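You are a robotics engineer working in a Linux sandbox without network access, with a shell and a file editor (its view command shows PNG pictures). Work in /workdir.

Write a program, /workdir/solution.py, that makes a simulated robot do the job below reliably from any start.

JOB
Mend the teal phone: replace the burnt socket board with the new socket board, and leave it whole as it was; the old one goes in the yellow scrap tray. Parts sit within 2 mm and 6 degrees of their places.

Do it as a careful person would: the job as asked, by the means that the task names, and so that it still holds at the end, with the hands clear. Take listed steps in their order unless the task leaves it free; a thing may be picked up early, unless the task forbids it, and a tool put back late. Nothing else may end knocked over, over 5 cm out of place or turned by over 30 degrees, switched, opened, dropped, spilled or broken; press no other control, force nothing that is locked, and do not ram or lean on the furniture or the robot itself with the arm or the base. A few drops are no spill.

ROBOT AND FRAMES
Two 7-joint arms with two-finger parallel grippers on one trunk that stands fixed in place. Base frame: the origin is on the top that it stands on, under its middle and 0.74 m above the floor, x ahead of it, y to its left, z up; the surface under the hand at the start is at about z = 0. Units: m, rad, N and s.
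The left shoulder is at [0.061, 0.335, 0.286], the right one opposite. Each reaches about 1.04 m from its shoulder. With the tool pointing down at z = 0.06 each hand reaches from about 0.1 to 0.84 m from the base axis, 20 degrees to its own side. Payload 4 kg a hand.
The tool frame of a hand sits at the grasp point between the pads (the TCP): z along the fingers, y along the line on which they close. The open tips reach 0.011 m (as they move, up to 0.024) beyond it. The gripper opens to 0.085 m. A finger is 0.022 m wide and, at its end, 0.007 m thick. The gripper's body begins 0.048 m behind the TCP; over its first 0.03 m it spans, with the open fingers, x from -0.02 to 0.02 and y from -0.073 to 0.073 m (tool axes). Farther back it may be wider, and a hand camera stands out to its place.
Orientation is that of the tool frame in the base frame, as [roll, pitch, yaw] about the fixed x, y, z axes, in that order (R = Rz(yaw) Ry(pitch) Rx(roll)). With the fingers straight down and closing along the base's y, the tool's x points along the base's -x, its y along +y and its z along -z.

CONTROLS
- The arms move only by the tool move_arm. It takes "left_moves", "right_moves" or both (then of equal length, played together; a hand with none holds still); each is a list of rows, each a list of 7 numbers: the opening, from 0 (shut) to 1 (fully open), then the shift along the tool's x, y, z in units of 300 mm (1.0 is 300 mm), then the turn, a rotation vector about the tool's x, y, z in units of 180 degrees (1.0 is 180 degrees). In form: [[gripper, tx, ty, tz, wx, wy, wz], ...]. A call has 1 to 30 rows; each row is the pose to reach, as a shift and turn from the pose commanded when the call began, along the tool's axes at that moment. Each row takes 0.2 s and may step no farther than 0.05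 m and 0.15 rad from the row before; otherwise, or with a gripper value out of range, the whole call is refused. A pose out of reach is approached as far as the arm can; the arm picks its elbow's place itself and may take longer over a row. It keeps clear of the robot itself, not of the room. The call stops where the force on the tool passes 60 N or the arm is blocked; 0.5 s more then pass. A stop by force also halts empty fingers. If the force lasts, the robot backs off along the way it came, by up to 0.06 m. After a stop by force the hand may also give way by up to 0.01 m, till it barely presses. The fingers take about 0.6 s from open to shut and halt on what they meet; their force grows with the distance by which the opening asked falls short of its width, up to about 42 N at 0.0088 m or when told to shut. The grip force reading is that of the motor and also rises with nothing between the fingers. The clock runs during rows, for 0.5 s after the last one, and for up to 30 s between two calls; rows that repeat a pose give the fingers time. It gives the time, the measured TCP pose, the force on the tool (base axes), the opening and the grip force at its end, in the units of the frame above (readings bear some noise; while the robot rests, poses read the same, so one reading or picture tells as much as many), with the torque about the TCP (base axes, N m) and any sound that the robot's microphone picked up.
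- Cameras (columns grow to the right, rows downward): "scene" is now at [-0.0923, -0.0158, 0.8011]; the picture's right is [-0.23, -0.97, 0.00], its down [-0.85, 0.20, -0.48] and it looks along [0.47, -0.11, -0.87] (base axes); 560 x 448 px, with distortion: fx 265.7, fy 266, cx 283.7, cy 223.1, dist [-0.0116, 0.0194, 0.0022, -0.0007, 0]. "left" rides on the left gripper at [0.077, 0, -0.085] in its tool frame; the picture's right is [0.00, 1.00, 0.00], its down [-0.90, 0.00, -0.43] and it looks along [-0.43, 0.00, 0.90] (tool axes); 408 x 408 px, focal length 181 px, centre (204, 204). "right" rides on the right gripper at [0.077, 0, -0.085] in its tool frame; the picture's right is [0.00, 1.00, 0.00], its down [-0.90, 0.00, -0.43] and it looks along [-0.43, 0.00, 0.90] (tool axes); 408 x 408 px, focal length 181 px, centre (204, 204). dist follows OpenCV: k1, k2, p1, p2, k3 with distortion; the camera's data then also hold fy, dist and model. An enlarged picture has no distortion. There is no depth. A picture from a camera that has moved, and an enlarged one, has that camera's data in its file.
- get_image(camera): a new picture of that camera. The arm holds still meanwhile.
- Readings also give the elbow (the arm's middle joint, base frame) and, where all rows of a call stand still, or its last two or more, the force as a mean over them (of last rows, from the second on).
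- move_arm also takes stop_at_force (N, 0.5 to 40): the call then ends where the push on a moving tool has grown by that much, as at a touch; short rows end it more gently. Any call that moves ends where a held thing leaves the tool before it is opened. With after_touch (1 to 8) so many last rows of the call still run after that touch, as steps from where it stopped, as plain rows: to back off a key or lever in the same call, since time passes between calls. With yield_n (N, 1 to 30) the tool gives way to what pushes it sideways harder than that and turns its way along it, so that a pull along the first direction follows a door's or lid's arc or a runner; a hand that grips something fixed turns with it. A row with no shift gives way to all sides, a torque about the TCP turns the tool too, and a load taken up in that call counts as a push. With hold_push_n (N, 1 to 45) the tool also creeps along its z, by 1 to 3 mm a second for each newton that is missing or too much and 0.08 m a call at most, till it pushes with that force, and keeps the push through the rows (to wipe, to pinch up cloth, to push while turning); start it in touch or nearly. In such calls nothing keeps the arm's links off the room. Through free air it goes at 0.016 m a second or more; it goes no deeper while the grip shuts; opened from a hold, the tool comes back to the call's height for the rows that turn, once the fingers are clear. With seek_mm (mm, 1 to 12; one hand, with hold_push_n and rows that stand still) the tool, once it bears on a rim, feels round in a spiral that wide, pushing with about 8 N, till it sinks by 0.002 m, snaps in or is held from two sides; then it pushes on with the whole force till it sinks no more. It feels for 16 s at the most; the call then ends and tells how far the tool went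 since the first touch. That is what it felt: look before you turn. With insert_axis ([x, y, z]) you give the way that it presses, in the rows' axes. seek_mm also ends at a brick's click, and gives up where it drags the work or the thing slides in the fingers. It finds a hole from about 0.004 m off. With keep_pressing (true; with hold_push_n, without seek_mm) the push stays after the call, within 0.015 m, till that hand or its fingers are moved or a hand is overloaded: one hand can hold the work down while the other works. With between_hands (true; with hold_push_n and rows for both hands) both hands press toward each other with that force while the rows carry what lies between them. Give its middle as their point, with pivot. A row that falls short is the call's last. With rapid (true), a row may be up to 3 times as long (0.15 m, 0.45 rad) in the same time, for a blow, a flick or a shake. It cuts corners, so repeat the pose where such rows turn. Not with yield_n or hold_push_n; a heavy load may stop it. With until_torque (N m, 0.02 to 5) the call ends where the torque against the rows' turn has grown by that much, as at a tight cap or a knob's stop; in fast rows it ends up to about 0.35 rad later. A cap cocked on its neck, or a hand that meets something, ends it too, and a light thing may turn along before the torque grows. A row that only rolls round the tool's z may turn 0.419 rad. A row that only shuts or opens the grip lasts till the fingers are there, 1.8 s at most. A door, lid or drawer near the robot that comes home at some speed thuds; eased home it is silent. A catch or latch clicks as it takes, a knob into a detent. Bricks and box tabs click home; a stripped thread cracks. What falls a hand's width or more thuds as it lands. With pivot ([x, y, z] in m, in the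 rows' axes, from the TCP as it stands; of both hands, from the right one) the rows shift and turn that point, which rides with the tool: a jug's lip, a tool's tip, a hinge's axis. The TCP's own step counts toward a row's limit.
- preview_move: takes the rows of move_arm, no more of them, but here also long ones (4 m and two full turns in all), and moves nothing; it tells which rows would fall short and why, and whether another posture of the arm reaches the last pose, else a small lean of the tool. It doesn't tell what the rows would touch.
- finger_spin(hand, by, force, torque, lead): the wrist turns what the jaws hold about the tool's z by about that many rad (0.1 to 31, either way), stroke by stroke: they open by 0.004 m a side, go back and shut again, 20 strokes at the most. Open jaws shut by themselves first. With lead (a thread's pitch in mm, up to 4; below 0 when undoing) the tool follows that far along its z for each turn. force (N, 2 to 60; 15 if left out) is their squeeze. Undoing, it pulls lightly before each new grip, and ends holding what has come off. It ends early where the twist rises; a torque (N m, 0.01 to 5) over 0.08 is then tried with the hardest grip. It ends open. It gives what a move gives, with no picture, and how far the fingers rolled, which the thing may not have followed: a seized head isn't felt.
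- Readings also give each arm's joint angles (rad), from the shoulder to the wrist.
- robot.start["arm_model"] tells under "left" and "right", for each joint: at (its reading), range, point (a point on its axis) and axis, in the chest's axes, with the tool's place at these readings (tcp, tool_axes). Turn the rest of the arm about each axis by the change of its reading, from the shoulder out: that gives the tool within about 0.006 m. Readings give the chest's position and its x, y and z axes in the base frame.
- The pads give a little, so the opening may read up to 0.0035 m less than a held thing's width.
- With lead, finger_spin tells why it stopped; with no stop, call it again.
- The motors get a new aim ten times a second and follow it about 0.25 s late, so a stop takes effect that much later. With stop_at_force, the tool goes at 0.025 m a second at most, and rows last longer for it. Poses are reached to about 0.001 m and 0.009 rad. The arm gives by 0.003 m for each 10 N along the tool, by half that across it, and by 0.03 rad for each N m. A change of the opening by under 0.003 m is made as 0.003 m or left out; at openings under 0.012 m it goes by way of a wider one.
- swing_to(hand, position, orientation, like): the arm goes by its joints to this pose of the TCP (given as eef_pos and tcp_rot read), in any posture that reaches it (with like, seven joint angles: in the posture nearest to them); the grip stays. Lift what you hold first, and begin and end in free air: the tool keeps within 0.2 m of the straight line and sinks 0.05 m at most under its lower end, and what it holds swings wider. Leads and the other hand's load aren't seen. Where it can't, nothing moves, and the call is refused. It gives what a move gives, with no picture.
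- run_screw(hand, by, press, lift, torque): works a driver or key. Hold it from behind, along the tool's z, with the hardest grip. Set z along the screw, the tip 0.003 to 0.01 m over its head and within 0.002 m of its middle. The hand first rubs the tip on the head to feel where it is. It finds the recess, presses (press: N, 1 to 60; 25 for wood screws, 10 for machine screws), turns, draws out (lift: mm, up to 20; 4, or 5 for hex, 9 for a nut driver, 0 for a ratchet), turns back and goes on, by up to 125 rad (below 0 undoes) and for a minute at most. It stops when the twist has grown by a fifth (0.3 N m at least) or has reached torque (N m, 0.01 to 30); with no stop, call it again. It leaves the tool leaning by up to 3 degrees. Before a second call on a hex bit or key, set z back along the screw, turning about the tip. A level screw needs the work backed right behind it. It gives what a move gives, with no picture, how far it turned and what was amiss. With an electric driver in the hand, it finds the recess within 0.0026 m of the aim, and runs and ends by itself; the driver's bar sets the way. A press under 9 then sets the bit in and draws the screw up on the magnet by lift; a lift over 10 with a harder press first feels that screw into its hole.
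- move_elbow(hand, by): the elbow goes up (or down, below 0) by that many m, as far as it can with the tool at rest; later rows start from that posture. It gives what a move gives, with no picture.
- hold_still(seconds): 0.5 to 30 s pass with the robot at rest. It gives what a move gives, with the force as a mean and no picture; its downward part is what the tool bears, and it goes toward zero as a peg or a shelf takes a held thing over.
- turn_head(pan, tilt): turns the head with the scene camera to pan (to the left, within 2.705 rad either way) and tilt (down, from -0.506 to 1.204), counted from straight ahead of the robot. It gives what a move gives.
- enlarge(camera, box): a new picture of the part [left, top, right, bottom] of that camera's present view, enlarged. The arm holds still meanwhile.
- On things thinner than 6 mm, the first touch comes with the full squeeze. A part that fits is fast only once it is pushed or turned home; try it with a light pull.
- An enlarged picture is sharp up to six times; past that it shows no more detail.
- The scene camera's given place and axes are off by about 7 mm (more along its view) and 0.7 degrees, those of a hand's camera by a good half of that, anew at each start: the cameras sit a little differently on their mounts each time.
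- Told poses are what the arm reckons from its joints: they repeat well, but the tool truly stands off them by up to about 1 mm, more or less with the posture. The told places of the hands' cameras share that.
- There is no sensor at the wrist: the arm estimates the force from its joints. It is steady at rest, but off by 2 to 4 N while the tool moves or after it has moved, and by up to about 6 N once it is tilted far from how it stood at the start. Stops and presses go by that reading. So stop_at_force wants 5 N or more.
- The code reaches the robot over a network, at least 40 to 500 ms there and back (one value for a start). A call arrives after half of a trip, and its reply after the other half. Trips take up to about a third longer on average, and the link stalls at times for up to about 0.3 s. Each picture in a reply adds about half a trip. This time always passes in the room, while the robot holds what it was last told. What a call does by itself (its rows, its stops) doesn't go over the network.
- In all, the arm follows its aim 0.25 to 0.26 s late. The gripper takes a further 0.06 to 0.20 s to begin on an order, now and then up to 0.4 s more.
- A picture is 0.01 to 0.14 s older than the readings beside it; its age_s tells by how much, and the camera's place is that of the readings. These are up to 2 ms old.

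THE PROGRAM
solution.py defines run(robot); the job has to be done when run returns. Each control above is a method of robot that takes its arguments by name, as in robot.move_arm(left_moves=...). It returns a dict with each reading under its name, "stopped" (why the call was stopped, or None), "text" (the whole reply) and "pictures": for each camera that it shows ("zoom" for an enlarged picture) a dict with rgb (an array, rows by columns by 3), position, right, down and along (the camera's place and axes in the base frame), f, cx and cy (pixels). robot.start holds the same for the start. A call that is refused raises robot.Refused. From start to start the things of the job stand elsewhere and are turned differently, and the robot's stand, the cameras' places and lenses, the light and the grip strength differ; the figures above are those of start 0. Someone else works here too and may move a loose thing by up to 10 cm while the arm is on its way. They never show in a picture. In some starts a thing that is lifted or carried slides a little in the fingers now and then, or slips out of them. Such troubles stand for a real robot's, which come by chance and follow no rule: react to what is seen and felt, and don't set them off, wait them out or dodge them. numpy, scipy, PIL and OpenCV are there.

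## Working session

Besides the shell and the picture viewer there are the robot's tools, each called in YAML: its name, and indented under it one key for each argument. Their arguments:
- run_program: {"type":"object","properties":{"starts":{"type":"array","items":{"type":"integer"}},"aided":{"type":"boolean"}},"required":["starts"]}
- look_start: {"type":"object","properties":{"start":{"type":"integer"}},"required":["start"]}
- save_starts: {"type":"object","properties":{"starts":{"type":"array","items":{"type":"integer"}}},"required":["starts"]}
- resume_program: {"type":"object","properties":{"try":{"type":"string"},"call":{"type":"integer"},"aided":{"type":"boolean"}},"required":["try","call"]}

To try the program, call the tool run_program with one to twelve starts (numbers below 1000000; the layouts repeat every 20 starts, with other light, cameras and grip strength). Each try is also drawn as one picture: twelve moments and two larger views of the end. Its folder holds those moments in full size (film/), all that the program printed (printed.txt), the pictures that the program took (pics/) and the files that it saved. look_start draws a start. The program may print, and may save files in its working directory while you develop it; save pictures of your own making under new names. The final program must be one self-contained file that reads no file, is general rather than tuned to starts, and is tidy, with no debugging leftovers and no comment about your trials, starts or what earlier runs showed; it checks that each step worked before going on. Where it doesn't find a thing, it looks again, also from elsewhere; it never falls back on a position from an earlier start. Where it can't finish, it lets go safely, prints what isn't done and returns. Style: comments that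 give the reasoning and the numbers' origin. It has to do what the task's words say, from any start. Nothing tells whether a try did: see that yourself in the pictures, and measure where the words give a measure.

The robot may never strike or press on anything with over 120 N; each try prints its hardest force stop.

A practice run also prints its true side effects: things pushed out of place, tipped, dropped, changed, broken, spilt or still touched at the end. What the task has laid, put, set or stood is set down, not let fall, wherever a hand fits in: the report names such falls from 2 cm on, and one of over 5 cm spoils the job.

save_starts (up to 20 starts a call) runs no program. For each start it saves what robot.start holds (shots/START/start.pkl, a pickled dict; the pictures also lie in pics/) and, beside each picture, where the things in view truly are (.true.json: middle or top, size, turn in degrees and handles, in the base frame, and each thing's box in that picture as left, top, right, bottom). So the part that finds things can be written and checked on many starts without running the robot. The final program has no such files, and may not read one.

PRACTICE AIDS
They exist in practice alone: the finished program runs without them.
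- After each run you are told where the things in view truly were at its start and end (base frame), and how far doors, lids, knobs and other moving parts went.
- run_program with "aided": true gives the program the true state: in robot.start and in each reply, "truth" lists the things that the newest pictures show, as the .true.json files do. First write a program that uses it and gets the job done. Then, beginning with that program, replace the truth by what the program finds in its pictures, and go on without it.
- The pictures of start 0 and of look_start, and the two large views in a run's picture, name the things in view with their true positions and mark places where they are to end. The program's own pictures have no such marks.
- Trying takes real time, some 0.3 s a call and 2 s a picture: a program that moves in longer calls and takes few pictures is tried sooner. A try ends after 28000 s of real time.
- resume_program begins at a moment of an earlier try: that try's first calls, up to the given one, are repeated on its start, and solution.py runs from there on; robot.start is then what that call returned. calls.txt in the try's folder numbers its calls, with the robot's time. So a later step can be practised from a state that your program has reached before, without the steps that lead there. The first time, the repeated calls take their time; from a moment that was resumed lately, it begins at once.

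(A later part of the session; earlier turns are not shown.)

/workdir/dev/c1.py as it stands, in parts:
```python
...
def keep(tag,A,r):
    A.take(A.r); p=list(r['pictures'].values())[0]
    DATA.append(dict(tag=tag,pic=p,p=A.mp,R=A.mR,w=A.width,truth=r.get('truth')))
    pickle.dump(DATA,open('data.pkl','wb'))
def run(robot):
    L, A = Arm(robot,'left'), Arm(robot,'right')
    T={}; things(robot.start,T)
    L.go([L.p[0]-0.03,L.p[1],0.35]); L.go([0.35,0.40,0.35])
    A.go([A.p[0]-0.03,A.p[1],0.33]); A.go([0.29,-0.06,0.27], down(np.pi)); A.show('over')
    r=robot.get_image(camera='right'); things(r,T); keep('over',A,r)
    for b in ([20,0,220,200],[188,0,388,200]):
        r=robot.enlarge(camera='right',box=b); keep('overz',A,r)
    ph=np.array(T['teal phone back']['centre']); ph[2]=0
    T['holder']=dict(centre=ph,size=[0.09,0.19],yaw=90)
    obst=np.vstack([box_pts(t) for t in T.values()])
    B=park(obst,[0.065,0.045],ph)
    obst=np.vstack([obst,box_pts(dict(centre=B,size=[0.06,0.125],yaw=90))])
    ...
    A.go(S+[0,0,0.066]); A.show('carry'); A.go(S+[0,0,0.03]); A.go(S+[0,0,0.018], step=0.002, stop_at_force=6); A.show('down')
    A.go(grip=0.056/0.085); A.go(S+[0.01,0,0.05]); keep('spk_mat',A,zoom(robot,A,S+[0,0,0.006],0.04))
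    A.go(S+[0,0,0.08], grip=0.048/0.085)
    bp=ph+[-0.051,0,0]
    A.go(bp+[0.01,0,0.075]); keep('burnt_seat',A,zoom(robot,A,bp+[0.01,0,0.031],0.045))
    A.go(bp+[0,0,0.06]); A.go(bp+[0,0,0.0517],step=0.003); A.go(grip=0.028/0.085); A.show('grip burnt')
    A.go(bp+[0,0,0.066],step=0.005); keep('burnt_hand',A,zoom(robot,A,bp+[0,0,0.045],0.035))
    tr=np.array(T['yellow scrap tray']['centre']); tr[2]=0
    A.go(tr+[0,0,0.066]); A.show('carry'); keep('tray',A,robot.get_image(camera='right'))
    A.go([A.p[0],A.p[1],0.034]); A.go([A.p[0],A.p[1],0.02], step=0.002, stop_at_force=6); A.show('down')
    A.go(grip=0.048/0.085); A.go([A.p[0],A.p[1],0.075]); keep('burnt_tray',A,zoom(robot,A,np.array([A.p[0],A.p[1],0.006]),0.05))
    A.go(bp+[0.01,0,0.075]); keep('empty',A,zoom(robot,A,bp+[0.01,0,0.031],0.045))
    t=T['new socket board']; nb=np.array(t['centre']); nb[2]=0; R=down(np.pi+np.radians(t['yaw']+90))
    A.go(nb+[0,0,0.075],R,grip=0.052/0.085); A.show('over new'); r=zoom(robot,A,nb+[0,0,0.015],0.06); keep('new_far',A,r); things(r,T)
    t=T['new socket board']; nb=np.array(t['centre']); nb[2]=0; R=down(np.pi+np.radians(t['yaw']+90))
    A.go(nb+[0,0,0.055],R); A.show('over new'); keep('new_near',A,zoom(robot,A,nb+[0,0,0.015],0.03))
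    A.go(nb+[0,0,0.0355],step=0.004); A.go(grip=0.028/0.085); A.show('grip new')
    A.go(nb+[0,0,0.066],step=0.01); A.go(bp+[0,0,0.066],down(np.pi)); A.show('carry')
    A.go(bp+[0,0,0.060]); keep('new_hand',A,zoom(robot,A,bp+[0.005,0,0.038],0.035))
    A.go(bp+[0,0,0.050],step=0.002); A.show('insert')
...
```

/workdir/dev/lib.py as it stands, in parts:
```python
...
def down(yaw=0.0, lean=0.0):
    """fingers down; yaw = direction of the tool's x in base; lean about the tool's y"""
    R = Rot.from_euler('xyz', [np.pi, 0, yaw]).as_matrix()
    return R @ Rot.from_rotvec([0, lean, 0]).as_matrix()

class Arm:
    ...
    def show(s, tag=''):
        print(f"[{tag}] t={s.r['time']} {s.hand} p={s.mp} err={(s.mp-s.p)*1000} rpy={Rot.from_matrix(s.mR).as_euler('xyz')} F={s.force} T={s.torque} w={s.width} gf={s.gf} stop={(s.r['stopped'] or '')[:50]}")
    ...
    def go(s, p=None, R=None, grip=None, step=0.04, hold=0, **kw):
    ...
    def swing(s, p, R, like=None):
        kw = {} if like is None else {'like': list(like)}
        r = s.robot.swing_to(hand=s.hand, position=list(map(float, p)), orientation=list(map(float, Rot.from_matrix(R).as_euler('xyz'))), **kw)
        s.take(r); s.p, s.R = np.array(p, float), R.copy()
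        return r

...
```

run_program:
  starts: [1,2]

```text
start 1: the program ran to its end; ended at 37 s after 18 calls; force stops 0; side effects: none; picture: runs/013_start1/film.png
truly, at the start (base frame, m): new socket board middle [0.223, 0.094, 0.015], turned -119.0 degrees; teal phone back middle [0.274, -0.04, 0.031], turned -90.0 degrees; yellow scrap tray top [0.153, -0.177, 0.004], turned -110.0 degrees; leaflet middle [0.488, -0.149, 0.133], turned -87.0 degrees; pencil middle [0.599, 0.236, 0.089], turned -9.0 degrees; pen middle [0.613, 0.208, 0.075], turned 49.0 degrees; pen middle [0.639, 0.204, 0.075], turned 111.0 degrees; pencil middle [0.662, 0.225, 0.089], turned 170.0 degrees; marker pen middle [0.627, 0.247, 0.072], turned 37.0 degrees; blue metal sleeve middle [0.381, 0.285, 0.043], turned -90.0 degrees; purple round cell middle [0.304, 0.241, 0.037], turned -90.0 degrees; pot of pens middle [0.63, 0.231, 0.049], turned -70.0 degrees; purple round cell middle [0.304, 0.273, 0.037], turned -90.0 degrees; yellow scrap tray middle [0.153, -0.177, 0.011], turned -110.0 degrees; small parts board middle [0.223, 0.094, 0.007], turned -119.0 degrees; purple round cell middle [0.304, 0.305, 0.037], turned -90.0 degrees
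truly, at the end (base frame, m): new socket board middle [0.223, 0.094, 0.015], turned -119.0 degrees; teal phone back middle [0.274, -0.04, 0.031], turned -90.0 degrees; yellow scrap tray top [0.153, -0.177, 0.004], turned -110.0 degrees; small parts board middle [0.223, 0.094, 0.007], turned -119.0 degrees; yellow scrap tray middle [0.153, -0.177, 0.011], turned -110.0 degrees; leaflet middle [0.488, -0.149, 0.133], turned -87.0 degrees; orange dust cap middle [0.234, 0.22, 0.005], turned -90.0 degrees; purple round cell middle [0.304, 0.241, 0.037], turned -90.0 degrees; purple round cell middle [0.304, 0.273, 0.037], turned -90.0 degrees; purple round cell middle [0.304, 0.369, 0.037], turned -90.0 degrees; purple round cell middle [0.304, 0.337, 0.037], turned -90.0 degrees; blue metal sleeve middle [0.381, 0.285, 0.043], turned -90.0 degrees; purple round cell middle [0.304, 0.305, 0.037], turned -90.0 degrees; leaflet middle [0.548, 0.5, 0.133], turned -90.0 degrees; black cell holder middle [0.304, 0.305, 0.008], turned -90.0 degrees; white cell spacer middle [0.234, 0.325, 0.011], turned -90.0 degrees

start 2: the program ran to its end; ended at 44 s after 18 calls; force stops 0; side effects: none; picture: runs/013_start2/film.png
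truly, at the start (base frame, m): new socket board middle [0.192, -0.1, 0.015], turned -119.0 degrees; teal phone back middle [0.324, -0.14, 0.031], turned -90.0 degrees; yellow scrap tray top [0.36, -0.313, 0.004], turned -73.0 degrees; yellow scrap tray middle [0.36, -0.313, 0.011], turned -73.0 degrees; leaflet middle [0.588, -0.251, 0.133], turned -96.0 degrees; pencil middle [0.649, 0.136, 0.089], turned -9.0 degrees; pen middle [0.663, 0.108, 0.075], turned 49.0 degrees; purple round cell middle [0.354, 0.141, 0.037], turned -90.0 degrees; blue metal sleeve middle [0.431, 0.185, 0.043], turned -90.0 degrees; pen middle [0.689, 0.104, 0.075], turned 111.0 degrees; purple round cell middle [0.354, 0.173, 0.037], turned -90.0 degrees; pencil middle [0.712, 0.125, 0.089], turned 170.0 degrees; marker pen middle [0.677, 0.147, 0.072], turned 37.0 degrees; purple round cell middle [0.354, 0.205, 0.037], turned -90.0 degrees; pot of pens middle [0.68, 0.131, 0.049], turned -70.0 degrees; orange dust cap middle [0.284, 0.12, 0.005], turned -90.0 degrees
truly, at the end (base frame, m): new socket board middle [0.192, -0.1, 0.015], turned -119.0 degrees; teal phone back middle [0.324, -0.14, 0.031], turned -90.0 degrees; yellow scrap tray top [0.36, -0.313, 0.004], turned -73.0 degrees; small parts board middle [0.192, -0.1, 0.007], turned -119.0 degrees; orange dust cap middle [0.284, 0.12, 0.005], turned -90.0 degrees; orange dust cap middle [0.229, 0.12, 0.005], turned -90.0 degrees; purple round cell middle [0.354, 0.141, 0.037], turned -90.0 degrees; purple round cell middle [0.354, 0.173, 0.037], turned -90.0 degrees; purple round cell middle [0.354, 0.205, 0.037], turned -90.0 degrees; black cell holder middle [0.354, 0.205, 0.008], turned -90.0 degrees; white cell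 spacer middle [0.284, 0.225, 0.011], turned -90.0 degrees; grey top cap middle [0.229, 0.225, 0.004], turned -90.0 degrees; blue metal sleeve middle [0.431, 0.185, 0.043], turned -90.0 degrees; purple round cell middle [0.354, 0.237, 0.037], turned -90.0 degrees; yellow scrap tray middle [0.36, -0.313, 0.011], turned -73.0 degrees; purple round cell middle [0.354, 0.269, 0.037], turned -90.0 degrees
```

```bash
cd /workdir; for d in $(ls -d runs/* | tail -2); do cat $d/log.txt | cut -c1-200; done
```

```text
14.4 [-0.595, 0.374, -1.602, 1.66, 0.377, 1.499, 2.105] [0.1749, -0.4229, 0.68]
[] p=[ 330.2 -149.8  350.4] e=[0.2 0.2 0.4] F=[0.2 0.6 0.1] T=[-0.1  -0.17 -0.03] w=85.3 gf=0.0  
[0.29, -0.06, 0.27] 0 [-0.086, 0.436, -1.323, 1.789, 0.445, 1.272, 1.785] [0.231, -0.355, 0.67] [-0.5 -0.3 -0.3]
[0.27, -0.04, 0.1] 0 [0.269, 0.663, -0.977, 2.072, 0.771, 0.822, 1.426] [0.308, -0.27, 0.6207] [-0.3 -0.3  0.3]
[0.22, 0.01, 0.07] 0 [0.538, 0.733, -0.878, 2.044, 0.834, 0.771, 1.203] [0.3031, -0.1941, 0.602] [-0.6  0.4 -0.6]
[0.13, 0.075, 0.07] -0.6 [0.925, 0.709, -0.702, 1.934, 0.67, 0.745, 0.517] [0.2279, -0.118, 0.608] [0.1 0.2 0.3]
[0.13, 0.075, 0.07] 0.6 [0.761, 0.85, -1.004, 1.932, 0.929, 0.908, 1.492] [0.2919, -0.1202, 0.5671] [ 0.  -0.2  0. ]
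[0.17, 0.1, 0.07] 0.6 [0.71, 0.899, -1.0, 1.817, 0.916, 0.969, 1.621] [0.313, -0.124, 0.5521] [ 0.3 -0.5 -0.2]
[0.2, 0.13, 0.07] 0 [0.77, 0.883, -0.857, 1.684, 0.792, 0.96, 1.211] [0.2968, -0.111, 0.556] [-0.1 -0.2 -0.3]
[0.33, 0.1, 0.07] 0.6 [0.464, 0.998, -1.009, 1.585, 0.92, 1.093, 2.023] [0.3772, -0.181, 0.5182] [ 0.5 -0.6  0.3]
[0.25, -0.04, 0.07] 0 [0.36, 0.696, -0.899, 2.142, 0.864, 0.719, 1.292] [0.3118, -0.244, 0.6121] [-0.4 -0.6 -0.3]
[0.15, -0.02, 0.07] 0 [0.661, 0.648, -0.874, 2.213, 0.852, 0.663, 0.984] [0.2619, -0.1818, 0.6239] [-0.4 -0.5 -0.1]
[0.15, -0.08, 0.07] 0 [0.565, 0.562, -0.874, 2.389, 0.895, 0.55, 0.969] [0.25, -0.218, 0.6442] [ 0.4 -0.4  0. ]
[0.25, -0.04, 0.07] 0 [0.347, 0.707, -0.916, 2.135, 0.864, 0.737, 1.297] [0.3161, -0.246, 0.6089] [ 0.1 -0.5 -0.3]
[0.33, -0.3, 0.07] 0 [-0.611, 0.628, -0.984, 2.365, 0.962, 0.634, 2.011] [0.2539, -0.476, 0.629] [-0.4 -0.4 -0.1]
[0.27, -0.04, 0.07] 0 [0.314, 0.717, -0.904, 2.101, 0.857, 0.749, 1.361] [0.3222, -0.2528, 0.6059] [ 0.7 -1.1  0.1]
20.7 [-0.592, 0.379, -1.604, 1.66, 0.38, 1.503, 2.098] [0.178, -0.423, 0.6791]
[] p=[ 329.9 -149.9  349.9] e=[-0.1  0.1 -0.1] F=[ 1.4 -0.9 -0.1] T=[-0.1   0.21 -0.09] w=85.3 gf=0.0  
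[0.29, -0.06, 0.27] 0 [-0.077, 0.443, -1.323, 1.784, 0.45, 1.279, 1.777] [0.234, -0.354, 0.6691] [-0.4  0.5 -0.8]
[0.27, -0.04, 0.1] 0 [0.269, 0.668, -0.979, 2.066, 0.771, 0.833, 1.424] [0.31, -0.27, 0.619] [-0.1 -0.2  0.1]
[0.22, 0.01, 0.07] 0 [0.534, 0.737, -0.883, 2.04, 0.834, 0.777, 1.203] [0.3041, -0.1951, 0.6011] [-0.4  0.3 -0.4]
[0.13, 0.075, 0.07] -0.6 [0.925, 0.714, -0.707, 1.929, 0.674, 0.756, 0.517] [0.229, -0.116, 0.6068] [-0.4  0.3 -0.2]
[0.13, 0.075, 0.07] 0.6 [0.77, 0.845, -0.993, 1.93, 0.918, 0.906, 1.499] [0.2891, -0.1201, 0.569] [-0.4 -0.2  0.2]
[0.17, 0.1, 0.07] 0.6 [0.712, 0.902, -1.004, 1.815, 0.922, 0.976, 1.621] [0.313, -0.1229, 0.551] [ 0.4 -0.5 -0.5]
[0.2, 0.13, 0.07] 0 [0.766, 0.887, -0.86, 1.682, 0.794, 0.963, 1.208] [0.2979, -0.111, 0.556] [ 0.5 -0.2  0.1]
[0.33, 0.1, 0.07] 0.6 [0.471, 0.993, -0.997, 1.58, 0.909, 1.089, 2.03] [0.3748, -0.1789, 0.5199] [0.3 0.5 0.4]
[0.25, -0.04, 0.07] 0 [0.36, 0.698, -0.904, 2.138, 0.867, 0.728, 1.29] [0.3119, -0.2439, 0.6121] [ 0.5 -0.6  0.5]
[0.15, -0.02, 0.07] 0 [0.656, 0.651, -0.883, 2.211, 0.852, 0.672, 0.986] [0.2639, -0.1831, 0.6229] [-0.1 -0.5  0.5]
[0.15, -0.08, 0.07] 0 [0.565, 0.564, -0.881, 2.388, 0.895, 0.557, 0.963] [0.25, -0.2181, 0.6439] [-0.4 -0.5  0.3]
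[0.25, -0.04, 0.07] 0 [0.358, 0.702, -0.902, 2.133, 0.857, 0.731, 1.304] [0.3139, -0.243, 0.61] [0.7 0.  0. ]
[0.33, -0.3, 0.07] 0 [-0.609, 0.627, -0.984, 2.367, 0.965, 0.635, 2.005] [0.254, -0.4751, 0.6298] [-0.7 -0.8  0.2]
[0.27, -0.04, 0.07] 0 [0.318, 0.719, -0.906, 2.1, 0.859, 0.752, 1.358] [0.322, -0.252, 0.606] [ 0.6 -0.9 -0.2]
```

```bash
cd /workdir; python3 - <<'EOF'
s=open('dev/c1.py').read()
s=s.replace("A.go([A.p[0]-0.03,A.p[1],0.33]); A.go(","A.go([A.p[0]-0.03,A.p[1],0.35]); A.swing([0.33,-0.15,0.35], down(np.pi), like=[-0.6,0.38,-1.6,1.66,0.38,1.5,2.1]); A.go(")
s=s.replace("""    A.go(tr+[0,0,0.066]); A.show('carry')""","""    d=np.hypot(tr[0]-0.061,tr[1]+0.335); Rt=down(np.pi)
    if d<0.255: Rt=down(np.arctan2(-0.335-tr[1],0.061-tr[0]), np.arcsin((0.265-d)/0.31))
    A.go(tr+[0,0,0.066],Rt); A.show('carry')""")
s=s.replace("A.go(bp+[0.01,0,0.075]); keep('empty'","A.go(bp+[0.01,0,0.075],down(np.pi)); keep('empty'")
open('dev/c1.py','w').write(s)
EOF
cat dev/lib.py dev/c1.py > solution.py
```

```text
(no output)
```

run_program:
  starts: [0,1,2,4,7,9,10,16,19]
  aided: true

```text
start 0: the program ran to its end; ended at 79 s after 83 calls; force stops 1, the hardest at 60 N; side effects: none; picture: runs/014_start0/film.png
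truly, at the start (base frame, m): new socket board middle [0.163, 0.103, 0.015], turned -63.0 degrees; teal phone back middle [0.274, -0.04, 0.031], turned -90.0 degrees; yellow scrap tray top [0.305, -0.197, 0.004], turned -84.0 degrees; pencil middle [0.599, 0.236, 0.089], turned -9.0 degrees; pen middle [0.613, 0.208, 0.075], turned 49.0 degrees; leaflet middle [0.512, -0.064, 0.133], turned -78.0 degrees; blue metal sleeve middle [0.381, 0.285, 0.043], turned -90.0 degrees; pen middle [0.639, 0.204, 0.075], turned 111.0 degrees; purple round cell middle [0.304, 0.241, 0.037], turned -90.0 degrees; marker pen middle [0.627, 0.247, 0.072], turned 37.0 degrees; pencil middle [0.662, 0.225, 0.089], turned 170.0 degrees; pen middle [0.649, 0.252, 0.075], turned -132.0 degrees; purple round cell middle [0.304, 0.273, 0.037], turned -90.0 degrees; pot of pens middle [0.63, 0.231, 0.049], turned -70.0 degrees; purple round cell middle [0.304, 0.305, 0.037], turned -90.0 degrees; yellow scrap tray middle [0.305, -0.197, 0.011], turned -84.0 degrees
truly, at the end (base frame, m): new socket board middle [0.169, 0.092, 0.015], turned -61.0 degrees; loudspeaker module middle [0.229, 0.16, 0.003], turned -90.0 degrees; teal phone back middle [0.291, 0.07, 0.004], turned -90.0 degrees; burnt socket board middle [0.305, -0.197, 0.006], turned -90.0 degrees; yellow scrap tray top [0.305, -0.197, 0.004], turned -84.0 degrees; small parts board middle [0.163, 0.104, 0.007], turned -63.0 degrees; yellow scrap tray middle [0.305, -0.197, 0.011], turned -84.0 degrees; orange dust cap middle [0.234, 0.22, 0.005], turned -90.0 degrees; leaflet middle [0.512, -0.064, 0.133], turned -78.0 degrees; orange dust cap middle [0.179, 0.22, 0.005], turned -90.0 degrees; purple round cell middle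 [0.304, 0.241, 0.037], turned -90.0 degrees; purple round cell middle [0.304, 0.369, 0.037], turned -90.0 degrees; purple round cell middle [0.304, 0.273, 0.037], turned -90.0 degrees; purple round cell middle [0.304, 0.337, 0.037], turned -90.0 degrees; blue metal sleeve middle [0.381, 0.285, 0.043], turned -90.0 degrees; purple round cell middle [0.304, 0.305, 0.037], turned -90.0 degrees

start 1: the program ran to its end; ended at 88 s after 84 calls; force stops 0; side effects: none; picture: runs/014_start1/film.png
truly, at the start (base frame, m): new socket board middle [0.223, 0.094, 0.015], turned -119.0 degrees; teal phone back middle [0.274, -0.04, 0.031], turned -90.0 degrees; yellow scrap tray top [0.153, -0.177, 0.004], turned -110.0 degrees; leaflet middle [0.488, -0.149, 0.133], turned -87.0 degrees; pencil middle [0.599, 0.236, 0.089], turned -9.0 degrees; pen middle [0.613, 0.208, 0.075], turned 49.0 degrees; pen middle [0.639, 0.204, 0.075], turned 111.0 degrees; pencil middle [0.662, 0.225, 0.089], turned 170.0 degrees; marker pen middle [0.627, 0.247, 0.072], turned 37.0 degrees; blue metal sleeve middle [0.381, 0.285, 0.043], turned -90.0 degrees; purple round cell middle [0.304, 0.241, 0.037], turned -90.0 degrees; pot of pens middle [0.63, 0.231, 0.049], turned -70.0 degrees; purple round cell middle [0.304, 0.273, 0.037], turned -90.0 degrees; yellow scrap tray middle [0.153, -0.177, 0.011], turned -110.0 degrees; small parts board middle [0.223, 0.094, 0.007], turned -119.0 degrees; purple round cell middle [0.304, 0.305, 0.037], turned -90.0 degrees
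truly, at the end (base frame, m): new socket board middle [0.223, -0.04, 0.03], turned -90.0 degrees; loudspeaker module middle [0.309, 0.07, 0.003], turned -90.0 degrees; teal phone back middle [0.3, -0.15, 0.004], turned -90.0 degrees; burnt socket board middle [0.15, -0.181, 0.006], turned -30.0 degrees; yellow scrap tray top [0.153, -0.177, 0.004], turned -110.0 degrees; small parts board middle [0.223, 0.094, 0.007], turned -119.0 degrees; yellow scrap tray middle [0.153, -0.177, 0.011], turned -110.0 degrees; leaflet middle [0.488, -0.149, 0.133], turned -87.0 degrees; orange dust cap middle [0.234, 0.22, 0.005], turned -90.0 degrees; purple round cell middle [0.304, 0.241, 0.037], turned -90.0 degrees; purple round cell middle [0.304, 0.369, 0.037], turned -90.0 degrees; purple round cell middle [0.304, 0.337, 0.037], turned -90.0 degrees; purple round cell middle [0.304, 0.273, 0.037], turned -90.0 degrees; blue metal sleeve middle [0.381, 0.285, 0.043], turned -90.0 degrees; purple round cell middle [0.304, 0.305, 0.037], turned -90.0 degrees; leaflet middle [0.548, 0.5, 0.133], turned -90.0 degrees

start 2: the program ran to its end; ended at 93 s after 84 calls; force stops 0; side effects: none; picture: runs/014_start2/film.png
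truly, at the start (base frame, m): new socket board middle [0.192, -0.1, 0.015], turned -119.0 degrees; teal phone back middle [0.324, -0.14, 0.031], turned -90.0 degrees; yellow scrap tray top [0.36, -0.313, 0.004], turned -73.0 degrees; yellow scrap tray middle [0.36, -0.313, 0.011], turned -73.0 degrees; leaflet middle [0.588, -0.251, 0.133], turned -96.0 degrees; pencil middle [0.649, 0.136, 0.089], turned -9.0 degrees; pen middle [0.663, 0.108, 0.075], turned 49.0 degrees; purple round cell middle [0.354, 0.141, 0.037], turned -90.0 degrees; blue metal sleeve middle [0.431, 0.185, 0.043], turned -90.0 degrees; pen middle [0.689, 0.104, 0.075], turned 111.0 degrees; purple round cell middle [0.354, 0.173, 0.037], turned -90.0 degrees; pencil middle [0.712, 0.125, 0.089], turned 170.0 degrees; marker pen middle [0.677, 0.147, 0.072], turned 37.0 degrees; purple round cell middle [0.354, 0.205, 0.037], turned -90.0 degrees; pot of pens middle [0.68, 0.131, 0.049], turned -70.0 degrees; orange dust cap middle [0.284, 0.12, 0.005], turned -90.0 degrees
truly, at the end (base frame, m): new socket board middle [0.273, -0.14, 0.03], turned -89.0 degrees; loudspeaker module middle [0.218, 0.01, 0.003], turned -90.0 degrees; teal phone back middle [0.33, -0.03, 0.004], turned -90.0 degrees; burnt socket board middle [0.36, -0.313, 0.006], turned -91.0 degrees; yellow scrap tray top [0.36, -0.313, 0.004], turned -73.0 degrees; small parts board middle [0.192, -0.1, 0.007], turned -119.0 degrees; yellow scrap tray middle [0.36, -0.313, 0.011], turned -73.0 degrees; orange dust cap middle [0.284, 0.12, 0.005], turned -90.0 degrees; orange dust cap middle [0.229, 0.12, 0.005], turned -90.0 degrees; purple round cell middle [0.354, 0.141, 0.037], turned -90.0 degrees; leaflet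 middle [0.588, -0.251, 0.133], turned -96.0 degrees; purple round cell middle [0.354, 0.173, 0.037], turned -90.0 degrees; purple round cell middle [0.354, 0.269, 0.037], turned -90.0 degrees; steel assembly stand middle [0.314, 0.4, 0.009], turned -90.0 degrees; purple round cell middle [0.354, 0.237, 0.037], turned -90.0 degrees; purple round cell middle [0.354, 0.205, 0.037], turned -90.0 degrees

start 4: the program ran to its end; ended at 80 s after 83 calls; force stops 0; side effects: none; picture: runs/014_start4/film.png
truly, at the start (base frame, m): new socket board middle [0.128, 0.075, 0.015], turned -122.0 degrees; teal phone back middle [0.274, -0.04, 0.031], turned -90.0 degrees; yellow scrap tray top [0.214, -0.232, 0.004], turned -99.0 degrees; leaflet middle [0.528, -0.096, 0.133], turned -81.0 degrees; purple round cell middle [0.304, 0.241, 0.037], turned -90.0 degrees; blue metal sleeve middle [0.381, 0.285, 0.043], turned -90.0 degrees; purple round cell middle [0.304, 0.273, 0.037], turned -90.0 degrees; pencil middle [0.599, 0.236, 0.089], turned -9.0 degrees; yellow scrap tray middle [0.214, -0.232, 0.011], turned -99.0 degrees; pen middle [0.613, 0.208, 0.075], turned 49.0 degrees; purple round cell middle [0.304, 0.305, 0.037], turned -90.0 degrees; orange dust cap middle [0.234, 0.22, 0.005], turned -90.0 degrees; pen middle [0.639, 0.204, 0.075], turned 111.0 degrees; purple round cell middle [0.304, 0.337, 0.037], turned -90.0 degrees; black cell holder middle [0.304, 0.305, 0.008], turned -90.0 degrees; orange dust cap middle [0.179, 0.22, 0.005], turned -90.0 degrees
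truly, at the end (base frame, m): new socket board middle [0.223, -0.04, 0.03], turned -90.0 degrees; loudspeaker module middle [0.309, -0.15, 0.003], turned -90.0 degrees; teal phone back middle [0.27, 0.071, 0.004], turned -90.0 degrees; burnt socket board middle [0.21, -0.235, 0.006], turned -57.0 degrees; yellow scrap tray top [0.214, -0.232, 0.004], turned -99.0 degrees; small parts board middle [0.128, 0.075, 0.007], turned -122.0 degrees; yellow scrap tray middle [0.214, -0.232, 0.011], turned -99.0 degrees; orange dust cap middle [0.234, 0.22, 0.005], turned -90.0 degrees; orange dust cap middle [0.179, 0.22, 0.005], turned -90.0 degrees; leaflet middle [0.528, -0.096, 0.133], turned -81.0 degrees; purple round cell middle [0.304, 0.241, 0.037], turned -90.0 degrees; purple round cell middle [0.304, 0.369, 0.037], turned -90.0 degrees; purple round cell middle [0.304, 0.273, 0.037], turned -90.0 degrees; purple round cell middle [0.304, 0.337, 0.037], turned -90.0 degrees; blue metal sleeve middle [0.381, 0.285, 0.043], turned -90.0 degrees; purple round cell middle [0.304, 0.305, 0.037], turned -90.0 degrees

start 7: the program ran to its end; ended at 90 s after 84 calls; force stops 0; side effects: none; picture: runs/014_start7/film.png
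truly, at the start (base frame, m): new socket board middle [0.199, 0.118, 0.015], turned -113.0 degrees; teal phone back middle [0.274, -0.04, 0.031], turned -90.0 degrees; yellow scrap tray top [0.18, -0.216, 0.004], turned -68.0 degrees; leaflet middle [0.483, -0.144, 0.133], turned -99.0 degrees; pencil middle [0.599, 0.236, 0.089], turned -9.0 degrees; pen middle [0.613, 0.208, 0.075], turned 49.0 degrees; pen middle [0.639, 0.204, 0.075], turned 111.0 degrees; blue metal sleeve middle [0.381, 0.285, 0.043], turned -90.0 degrees; pencil middle [0.662, 0.225, 0.089], turned 170.0 degrees; marker pen middle [0.627, 0.247, 0.072], turned 37.0 degrees; purple round cell middle [0.304, 0.241, 0.037], turned -90.0 degrees; purple round cell middle [0.304, 0.273, 0.037], turned -90.0 degrees; pot of pens middle [0.63, 0.231, 0.049], turned -70.0 degrees; purple round cell middle [0.304, 0.305, 0.037], turned -90.0 degrees; purple round cell middle [0.304, 0.337, 0.037], turned -90.0 degrees; black cell holder middle [0.304, 0.305, 0.008], turned -90.0 degrees
truly, at the end (base frame, m): new socket board middle [0.223, -0.04, 0.03], turned -89.0 degrees; loudspeaker module middle [0.258, -0.151, 0.003], turned -90.0 degrees; teal phone back middle [0.32, 0.07, 0.004], turned -90.0 degrees; burnt socket board middle [0.175, -0.222, 0.006], turned -45.0 degrees; yellow scrap tray top [0.18, -0.216, 0.004], turned -68.0 degrees; small parts board middle [0.199, 0.118, 0.007], turned -113.0 degrees; yellow scrap tray middle [0.18, -0.216, 0.011], turned -68.0 degrees; leaflet middle [0.483, -0.144, 0.133], turned -99.0 degrees; orange dust cap middle [0.234, 0.22, 0.005], turned -90.0 degrees; orange dust cap middle [0.179, 0.22, 0.005], turned -90.0 degrees; purple round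 cell middle [0.304, 0.241, 0.037], turned -90.0 degrees; purple round cell middle [0.304, 0.369, 0.037], turned -90.0 degrees; purple round cell middle [0.304, 0.273, 0.037], turned -90.0 degrees; purple round cell middle [0.304, 0.337, 0.037], turned -90.0 degrees; blue metal sleeve middle [0.381, 0.285, 0.043], turned -90.0 degrees; purple round cell middle [0.304, 0.305, 0.037], turned -90.0 degrees

start 9: the program ran to its end; ended at 84 s after 84 calls; force stops 0; side effects: none; picture: runs/014_start9/film.png
truly, at the start (base frame, m): new socket board middle [0.218, 0.126, 0.015], turned -80.0 degrees; teal phone back middle [0.274, -0.04, 0.031], turned -90.0 degrees; yellow scrap tray top [0.22, -0.21, 0.004], turned -112.0 degrees; leaflet middle [0.511, -0.141, 0.133], turned -85.0 degrees; pencil middle [0.599, 0.236, 0.089], turned -9.0 degrees; pen middle [0.613, 0.208, 0.075], turned 49.0 degrees; pen middle [0.639, 0.204, 0.075], turned 111.0 degrees; pencil middle [0.662, 0.225, 0.089], turned 170.0 degrees; marker pen middle [0.627, 0.247, 0.072], turned 37.0 degrees; blue metal sleeve middle [0.381, 0.285, 0.043], turned -90.0 degrees; purple round cell middle [0.304, 0.241, 0.037], turned -90.0 degrees; yellow scrap tray middle [0.22, -0.21, 0.011], turned -112.0 degrees; pot of pens middle [0.63, 0.231, 0.049], turned -70.0 degrees; purple round cell middle [0.304, 0.273, 0.037], turned -90.0 degrees; purple round cell middle [0.304, 0.305, 0.037], turned -90.0 degrees; small parts board middle [0.218, 0.126, 0.007], turned -80.0 degrees
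truly, at the end (base frame, m): new socket board middle [0.223, -0.04, 0.03], turned -90.0 degrees; loudspeaker module middle [0.328, -0.15, 0.003], turned -90.0 degrees; teal phone back middle [0.34, 0.131, 0.004], turned -90.0 degrees; burnt socket board middle [0.216, -0.213, 0.006], turned -52.0 degrees; yellow scrap tray top [0.22, -0.21, 0.004], turned -112.0 degrees; small parts board middle [0.218, 0.126, 0.007], turned -80.0 degrees; yellow scrap tray middle [0.22, -0.21, 0.011], turned -112.0 degrees; orange dust cap middle [0.234, 0.22, 0.005], turned -90.0 degrees; orange dust cap middle [0.179, 0.22, 0.005], turned -90.0 degrees; leaflet middle [0.511, -0.141, 0.133], turned -85.0 degrees; purple round cell middle [0.304, 0.241, 0.037], turned -90.0 degrees; purple round cell middle [0.304, 0.369, 0.037], turned -90.0 degrees; purple round cell middle [0.304, 0.273, 0.037], turned -90.0 degrees; purple round cell middle [0.304, 0.337, 0.037], turned -90.0 degrees; blue metal sleeve middle [0.381, 0.285, 0.043], turned -90.0 degrees; purple round cell middle [0.304, 0.305, 0.037], turned -90.0 degrees

start 10: the program ran to its end; ended at 93 s after 84 calls; force stops 0; side effects: none; picture: runs/014_start10/film.png
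truly, at the start (base frame, m): new socket board middle [0.38, 0.12, 0.015], turned -68.0 degrees; teal phone back middle [0.324, -0.04, 0.031], turned -90.0 degrees; yellow scrap tray top [0.172, 0.02, 0.004], turned 73.0 degrees; pencil middle [0.649, 0.236, 0.089], turned -9.0 degrees; leaflet middle [0.55, -0.143, 0.133], turned -88.0 degrees; pen middle [0.663, 0.208, 0.075], turned 49.0 degrees; blue metal sleeve middle [0.431, 0.285, 0.043], turned -90.0 degrees; pen middle [0.689, 0.204, 0.075], turned 111.0 degrees; marker pen middle [0.677, 0.247, 0.072], turned 37.0 degrees; pencil middle [0.712, 0.225, 0.089], turned 170.0 degrees; pen middle [0.699, 0.252, 0.075], turned -132.0 degrees; purple round cell middle [0.354, 0.241, 0.037], turned -90.0 degrees; purple round cell middle [0.354, 0.273, 0.037], turned -90.0 degrees; pot of pens middle [0.68, 0.231, 0.049], turned -70.0 degrees; purple round cell middle [0.354, 0.305, 0.037], turned -90.0 degrees; purple round cell middle [0.354, 0.337, 0.037], turned -90.0 degrees
truly, at the end (base frame, m): new socket board middle [0.273, -0.04, 0.03], turned -90.0 degrees; loudspeaker module middle [0.279, 0.07, 0.003], turned -90.0 degrees; teal phone back middle [0.32, -0.15, 0.004], turned -90.0 degrees; burnt socket board middle [0.172, 0.02, 0.006], turned -90.0 degrees; yellow scrap tray top [0.172, 0.02, 0.004], turned 73.0 degrees; yellow scrap tray middle [0.172, 0.02, 0.011], turned 73.0 degrees; small parts board middle [0.38, 0.12, 0.007], turned -68.0 degrees; orange dust cap middle [0.284, 0.22, 0.005], turned -90.0 degrees; leaflet middle [0.55, -0.143, 0.133], turned -88.0 degrees; purple round cell middle [0.354, 0.241, 0.037], turned -90.0 degrees; purple round cell middle [0.354, 0.369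, 0.037], turned -90.0 degrees; purple round cell middle [0.354, 0.337, 0.037], turned -90.0 degrees; purple round cell middle [0.354, 0.273, 0.037], turned -90.0 degrees; purple round cell middle [0.354, 0.305, 0.037], turned -90.0 degrees; blue metal sleeve middle [0.431, 0.285, 0.043], turned -90.0 degrees; white cell spacer middle [0.284, 0.325, 0.011], turned -90.0 degrees

start 16: the program ran to its end; ended at 82 s after 83 calls; force stops 0; side effects: none; picture: runs/014_start16/film.png
truly, at the start (base frame, m): new socket board middle [0.173, 0.088, 0.015], turned -73.0 degrees; teal phone back middle [0.274, -0.04, 0.031], turned -90.0 degrees; yellow scrap tray top [0.192, -0.215, 0.004], turned -113.0 degrees; pencil middle [0.599, 0.236, 0.089], turned -9.0 degrees; pen middle [0.613, 0.208, 0.075], turned 49.0 degrees; pen middle [0.639, 0.204, 0.075], turned 111.0 degrees; leaflet middle [0.475, -0.091, 0.133], turned -92.0 degrees; pencil middle [0.662, 0.225, 0.089], turned 170.0 degrees; marker pen middle [0.627, 0.247, 0.072], turned 37.0 degrees; pen middle [0.649, 0.252, 0.075], turned -132.0 degrees; pot of pens middle [0.63, 0.231, 0.049], turned -70.0 degrees; blue metal sleeve middle [0.381, 0.285, 0.043], turned -90.0 degrees; purple round cell middle [0.304, 0.241, 0.037], turned -90.0 degrees; purple round cell middle [0.304, 0.273, 0.037], turned -90.0 degrees; yellow scrap tray middle [0.192, -0.215, 0.011], turned -113.0 degrees; purple round cell middle [0.304, 0.305, 0.037], turned -90.0 degrees
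truly, at the end (base frame, m): new socket board middle [0.223, -0.04, 0.03], turned -90.0 degrees; loudspeaker module middle [0.298, -0.15, 0.003], turned -90.0 degrees; teal phone back middle [0.29, 0.141, 0.004], turned -90.0 degrees; burnt socket board middle [0.188, -0.219, 0.006], turned -48.0 degrees; yellow scrap tray top [0.192, -0.215, 0.004], turned -113.0 degrees; small parts board middle [0.173, 0.088, 0.007], turned -73.0 degrees; yellow scrap tray middle [0.192, -0.215, 0.011], turned -113.0 degrees; leaflet middle [0.475, -0.091, 0.133], turned -92.0 degrees; orange dust cap middle [0.234, 0.22, 0.005], turned -90.0 degrees; orange dust cap middle [0.179, 0.22, 0.005], turned -90.0 degrees; purple round cell middle [0.304, 0.241, 0.037], turned -90.0 degrees; purple round cell middle [0.304, 0.369, 0.037], turned -90.0 degrees; purple round cell middle [0.304, 0.273, 0.037], turned -90.0 degrees; purple round cell middle [0.304, 0.337, 0.037], turned -90.0 degrees; blue metal sleeve middle [0.381, 0.285, 0.043], turned -90.0 degrees; purple round cell middle [0.304, 0.305, 0.037], turned -90.0 degrees

start 19: the program ran to its end; ended at 111 s after 84 calls; force stops 0; side effects: none; picture: runs/014_start19/film.png
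truly, at the start (base frame, m): new socket board middle [0.289, 0.086, 0.015], turned -127.0 degrees; teal phone back middle [0.274, -0.04, 0.031], turned -90.0 degrees; yellow scrap tray top [0.227, -0.24, 0.004], turned -110.0 degrees; pencil middle [0.599, 0.236, 0.089], turned -9.0 degrees; leaflet middle [0.528, -0.132, 0.133], turned -103.0 degrees; pen middle [0.613, 0.208, 0.075], turned 49.0 degrees; pen middle [0.639, 0.204, 0.075], turned 111.0 degrees; blue metal sleeve middle [0.381, 0.285, 0.043], turned -90.0 degrees; pencil middle [0.662, 0.225, 0.089], turned 170.0 degrees; marker pen middle [0.627, 0.247, 0.072], turned 37.0 degrees; purple round cell middle [0.304, 0.241, 0.037], turned -90.0 degrees; yellow scrap tray middle [0.227, -0.24, 0.011], turned -110.0 degrees; purple round cell middle [0.304, 0.273, 0.037], turned -90.0 degrees; pot of pens middle [0.63, 0.231, 0.049], turned -70.0 degrees; small parts board middle [0.289, 0.086, 0.007], turned -127.0 degrees; purple round cell middle [0.304, 0.305, 0.037], turned -90.0 degrees
truly, at the end (base frame, m): new socket board middle [0.223, -0.04, 0.03], turned -90.0 degrees; loudspeaker module middle [0.318, -0.151, 0.003], turned -90.0 degrees; teal phone back middle [0.171, 0.15, 0.004], turned -90.0 degrees; burnt socket board middle [0.223, -0.242, 0.006], turned -60.0 degrees; yellow scrap tray top [0.227, -0.24, 0.004], turned -110.0 degrees; small parts board middle [0.289, 0.086, 0.007], turned -127.0 degrees; yellow scrap tray middle [0.227, -0.24, 0.011], turned -110.0 degrees; orange dust cap middle [0.234, 0.22, 0.005], turned -90.0 degrees; orange dust cap middle [0.179, 0.22, 0.005], turned -90.0 degrees; purple round cell middle [0.304, 0.241, 0.037], turned -90.0 degrees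; leaflet middle [0.528, -0.132, 0.133], turned -103.0 degrees; purple round cell middle [0.304, 0.369, 0.037], turned -90.0 degrees; purple round cell middle [0.304, 0.273, 0.037], turned -90.0 degrees; purple round cell middle [0.304, 0.337, 0.037], turned -90.0 degrees; blue metal sleeve middle [0.381, 0.285, 0.043], turned -90.0 degrees; purple round cell middle [0.304, 0.305, 0.037], turned -90.0 degrees
```

```bash
cd /workdir; for d in runs/014*; do echo $d $(grep -c pull $d/log.txt) $(grep 'grip back' $d/log.txt | grep -o 'gf=.*') $(grep insert $d/log.txt | cut -c1-60); grep 'SHORT\|heard' $d/log.txt | grep -v "'heard: pop'" | cut -c1-200;  grep 'carry.*STOP' $d/log.txt; done
```

```text
runs/014_start0 6 gf=42.0 [insert] p=[222.9 -39.4 52. ] e=[-0.1 0.6 2. ] F=[-1.4 1
runs/014_start1 7 gf=42.5 [insert] p=[224.1 -40.4 51.6] e=[ 1.1 -0.4 1.6] F=[1.3 2.3
runs/014_start10 7 gf=31.3 [insert] p=[273.5 -39.8 51.7] e=[0.5 0.2 1.7] F=[ 0.4 -2.
runs/014_start16 6 gf=30.8 [insert] p=[224.2 -40.1 51.7] e=[ 1.2 -0.1 1.7] F=[1. 0.3
runs/014_start19 7 gf=35.0 [insert] p=[222.6 -39.7 51.5] e=[-0.4 0.3 1.5] F=[-1.5 1
runs/014_start2 7 gf=29.5 [insert] p=[ 272.8 -139.9 52. ] e=[-0.2 0.1 2. ] F=[1.
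runs/014_start4 6 gf=33.5 [insert] p=[221.8 -40.2 50.7] e=[-1.2 -0.2 0.7] F=[-4.5 -0
runs/014_start7 7 gf=26.2 [insert] p=[223.8 -39.7 51.7] e=[0.8 0.3 1.7] F=[3.6 2.5 7.
runs/014_start9 7 gf=44.7 [insert] p=[222.9 -40.6 51.9] e=[-0.1 -0.6 1.9] F=[ 0. -0
```

```bash
cd /workdir; tail -8 runs/014_start0/log.txt | cut -c1-150; cat > dev/ds.py <<'EOF'
import pickle,glob,cv2,numpy as np
def load(pat='runs/014_*'):
    D={}
    for d in sorted(glob.glob(pat))+['runs/012_start8']:
        D[int(d.split('start')[1])]=pickle.load(open(d+'/data.pkl','rb'))
    return D
def grid(ims,cols,out,size=None):
    if size: ims=[cv2.resize(i,(size,size),interpolation=cv2.INTER_AREA if size<i.shape[0] else cv2.INTER_CUBIC) for i in ims]
    ims=list(ims)
    while len(ims)%cols: ims.append(np.zeros_like(ims[0]))
    cv2.imwrite(out,np.vstack([np.hstack(ims[i:i+cols]) for i in range(0,len(ims),cols)])[...,::-1])
EOF
PYTHONPATH=dev python3 -c "
from ds import *
D=load()
ims=[e['pic']['rgb'] for s in (0,2,7,10,19) for e in D[s] if e['tag'] in ('new_far','new_near','new_hand','new_seat','spk_mat')]
grid(ims,5,'pics/m.png',300)"
```

```text
[grip burnt] p=[223.  -40.7  52.4] e=[-0.  -0.7  0.7] F=[ 0.6  1.  -0.2] T=[-0.06  0.01  0.07] w=39.9 gf=41.5  
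[carry] p=[ 304.1 -198.    65.9] e=[-0.9 -1.  -0.1] F=[-1.3  1.7 -3.8] T=[-0.3  -0.25 -0.07] w=39.9 gf=41.6  
[down] p=[ 304.7 -197.    27.7] e=[0. 0. 0.] F=[-0.6  1.5  0.5] T=[-0.31 -0.11  0.15] w=39.9 gf=41.9 STOP 
[over new] p=[161.9 101.4  76.6] e=[-1.1 -1.6  1.6] F=[-0.3  1.3 -2. ] T=[-0.11 -0.24 -0.01] w=52.2 gf=0.0  
[over new] p=[162.6 101.8  56.7] e=[-0.4 -1.2  1.7] F=[ 0.6  1.2 -0.3] T=[-0.15  0.09  0.09] w=52.2 gf=0.1  
[grip new] p=[162.1 101.8  38.5] e=[0. 0. 0.] F=[-0.9  2.1 -2.3] T=[-0.17 -0.09  0.08] w=28.3 gf=0.4 STOP ['stops so far: 1, the hardest at 60 N']
[carry] p=[222.2 -40.1  64.8] e=[-0.8 -0.1 -1.2] F=[-0.7  2.  -1.5] T=[-0.28 -0.03 -0.01] w=28.0 gf=0.1  ['stops so far: 1, the hardest at 60 N']
[insert] p=[222.9 -39.4  52. ] e=[-0.1  0.6  2. ] F=[-1.4  1.7  7.3] T=[-0.42 -0.12 -0.01] w=28.3 gf=0.1  ['stops so far: 1, the hardest at 60 N']Traceback (most recent call last):
  File "<string>", line 2, in <module>
    from ds import *
  File "/workdir/dev/ds.py", line 1, in <module>
    import pickle,glob,cv2,numpy as np
ModuleNotFoundError: No module named 'cv2'
```

View /workdir/pics/m.png

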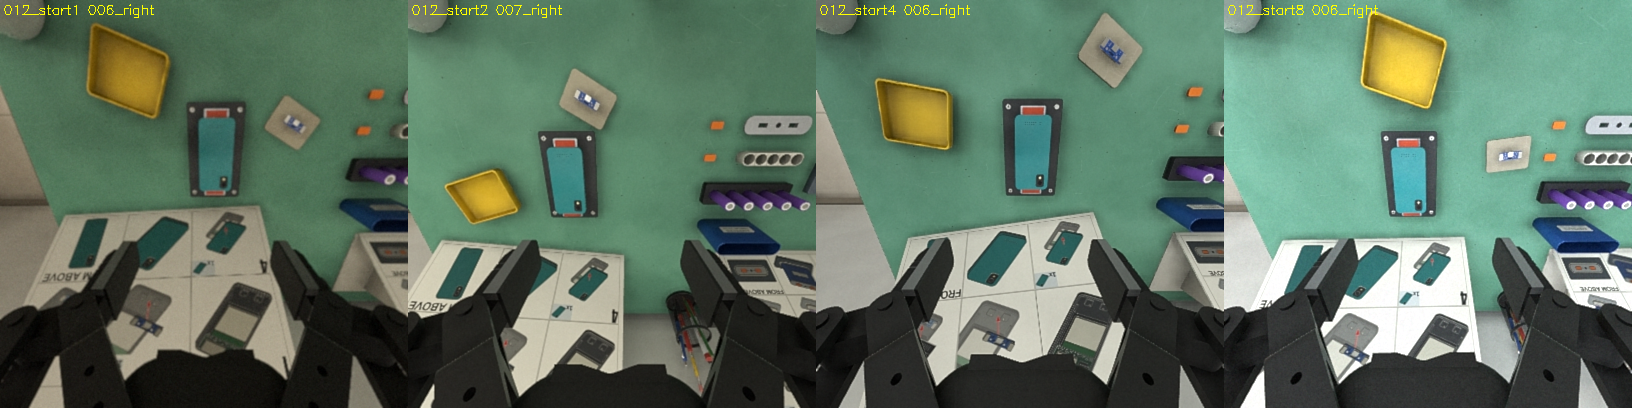

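```bash
cd /workdir; PYTHONPATH=dev:$PYTHONPATH python3 -c "
from ds import *
D=load()
ims=[e['pic']['rgb'] for s in (0,2,7,10) for e in D[s] if e['tag'] in ('new_far','new_near','new_hand','new_seat','spk_mat')]
grid(ims,5,'pics/m.png',320)"; grep 'grip new' runs/014*/log.txt | cut -c1-140
```

```text
runs/014_start0/log.txt:[grip new] p=[162.1 101.8  38.5] e=[0. 0. 0.] F=[-0.9  2.1 -2.3] T=[-0.17 -0.09  0.08] w=28.3 gf=0.4 STOP ['stops so
runs/014_start1/log.txt:[grip new] p=[223.8  93.2  34.8] e=[ 0.8 -0.8 -0.7] F=[0.4 0.4 0.8] T=[ 0.21  0.01 -0.02] w=40.0 gf=41.8  
runs/014_start10/log.txt:[grip new] p=[379.9 119.9  35.9] e=[-0.1 -0.1  0.4] F=[ 0.4 -1.9  1.9] T=[ 0.16 -0.1   0.12] w=40.1 gf=30.4  
runs/014_start16/log.txt:[grip new] p=[173.9  88.2  35.4] e=[ 0.9  0.2 -0.1] F=[ 0.   0.8 -0.3] T=[-0.13  0.12  0.04] w=39.9 gf=30.3  
runs/014_start19/log.txt:[grip new] p=[288.6  86.6  35.5] e=[-0.4  0.6  0. ] F=[-1.   0.7  1.6] T=[-0.08 -0.03 -0.12] w=40.0 gf=35.4  
runs/014_start2/log.txt:[grip new] p=[ 191.5 -101.1   35.6] e=[-0.5 -1.1  0.1] F=[-0.1  0.4  0.7] T=[-0.55  0.06 -0.16] w=40.0 gf=30.3  
runs/014_start4/log.txt:[grip new] p=[126.9  75.   34.7] e=[-1.1  0.  -0.8] F=[-0.6  1.7  0.5] T=[-0.27 -0.05  0.01] w=40.0 gf=33.6  
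runs/014_start7/log.txt:[grip new] p=[199.8 118.3  34.9] e=[ 0.8  0.3 -0.6] F=[1.  2.3 1.4] T=[-0.2   0.09  0.12] w=40.0 gf=25.6  
runs/014_start9/log.txt:[grip new] p=[217.4 126.4  34.2] e=[-0.6  0.4 -1.3] F=[1.1 0.2 0.1] T=[0.31 0.14 0.  ] w=39.9 gf=44.8  
```

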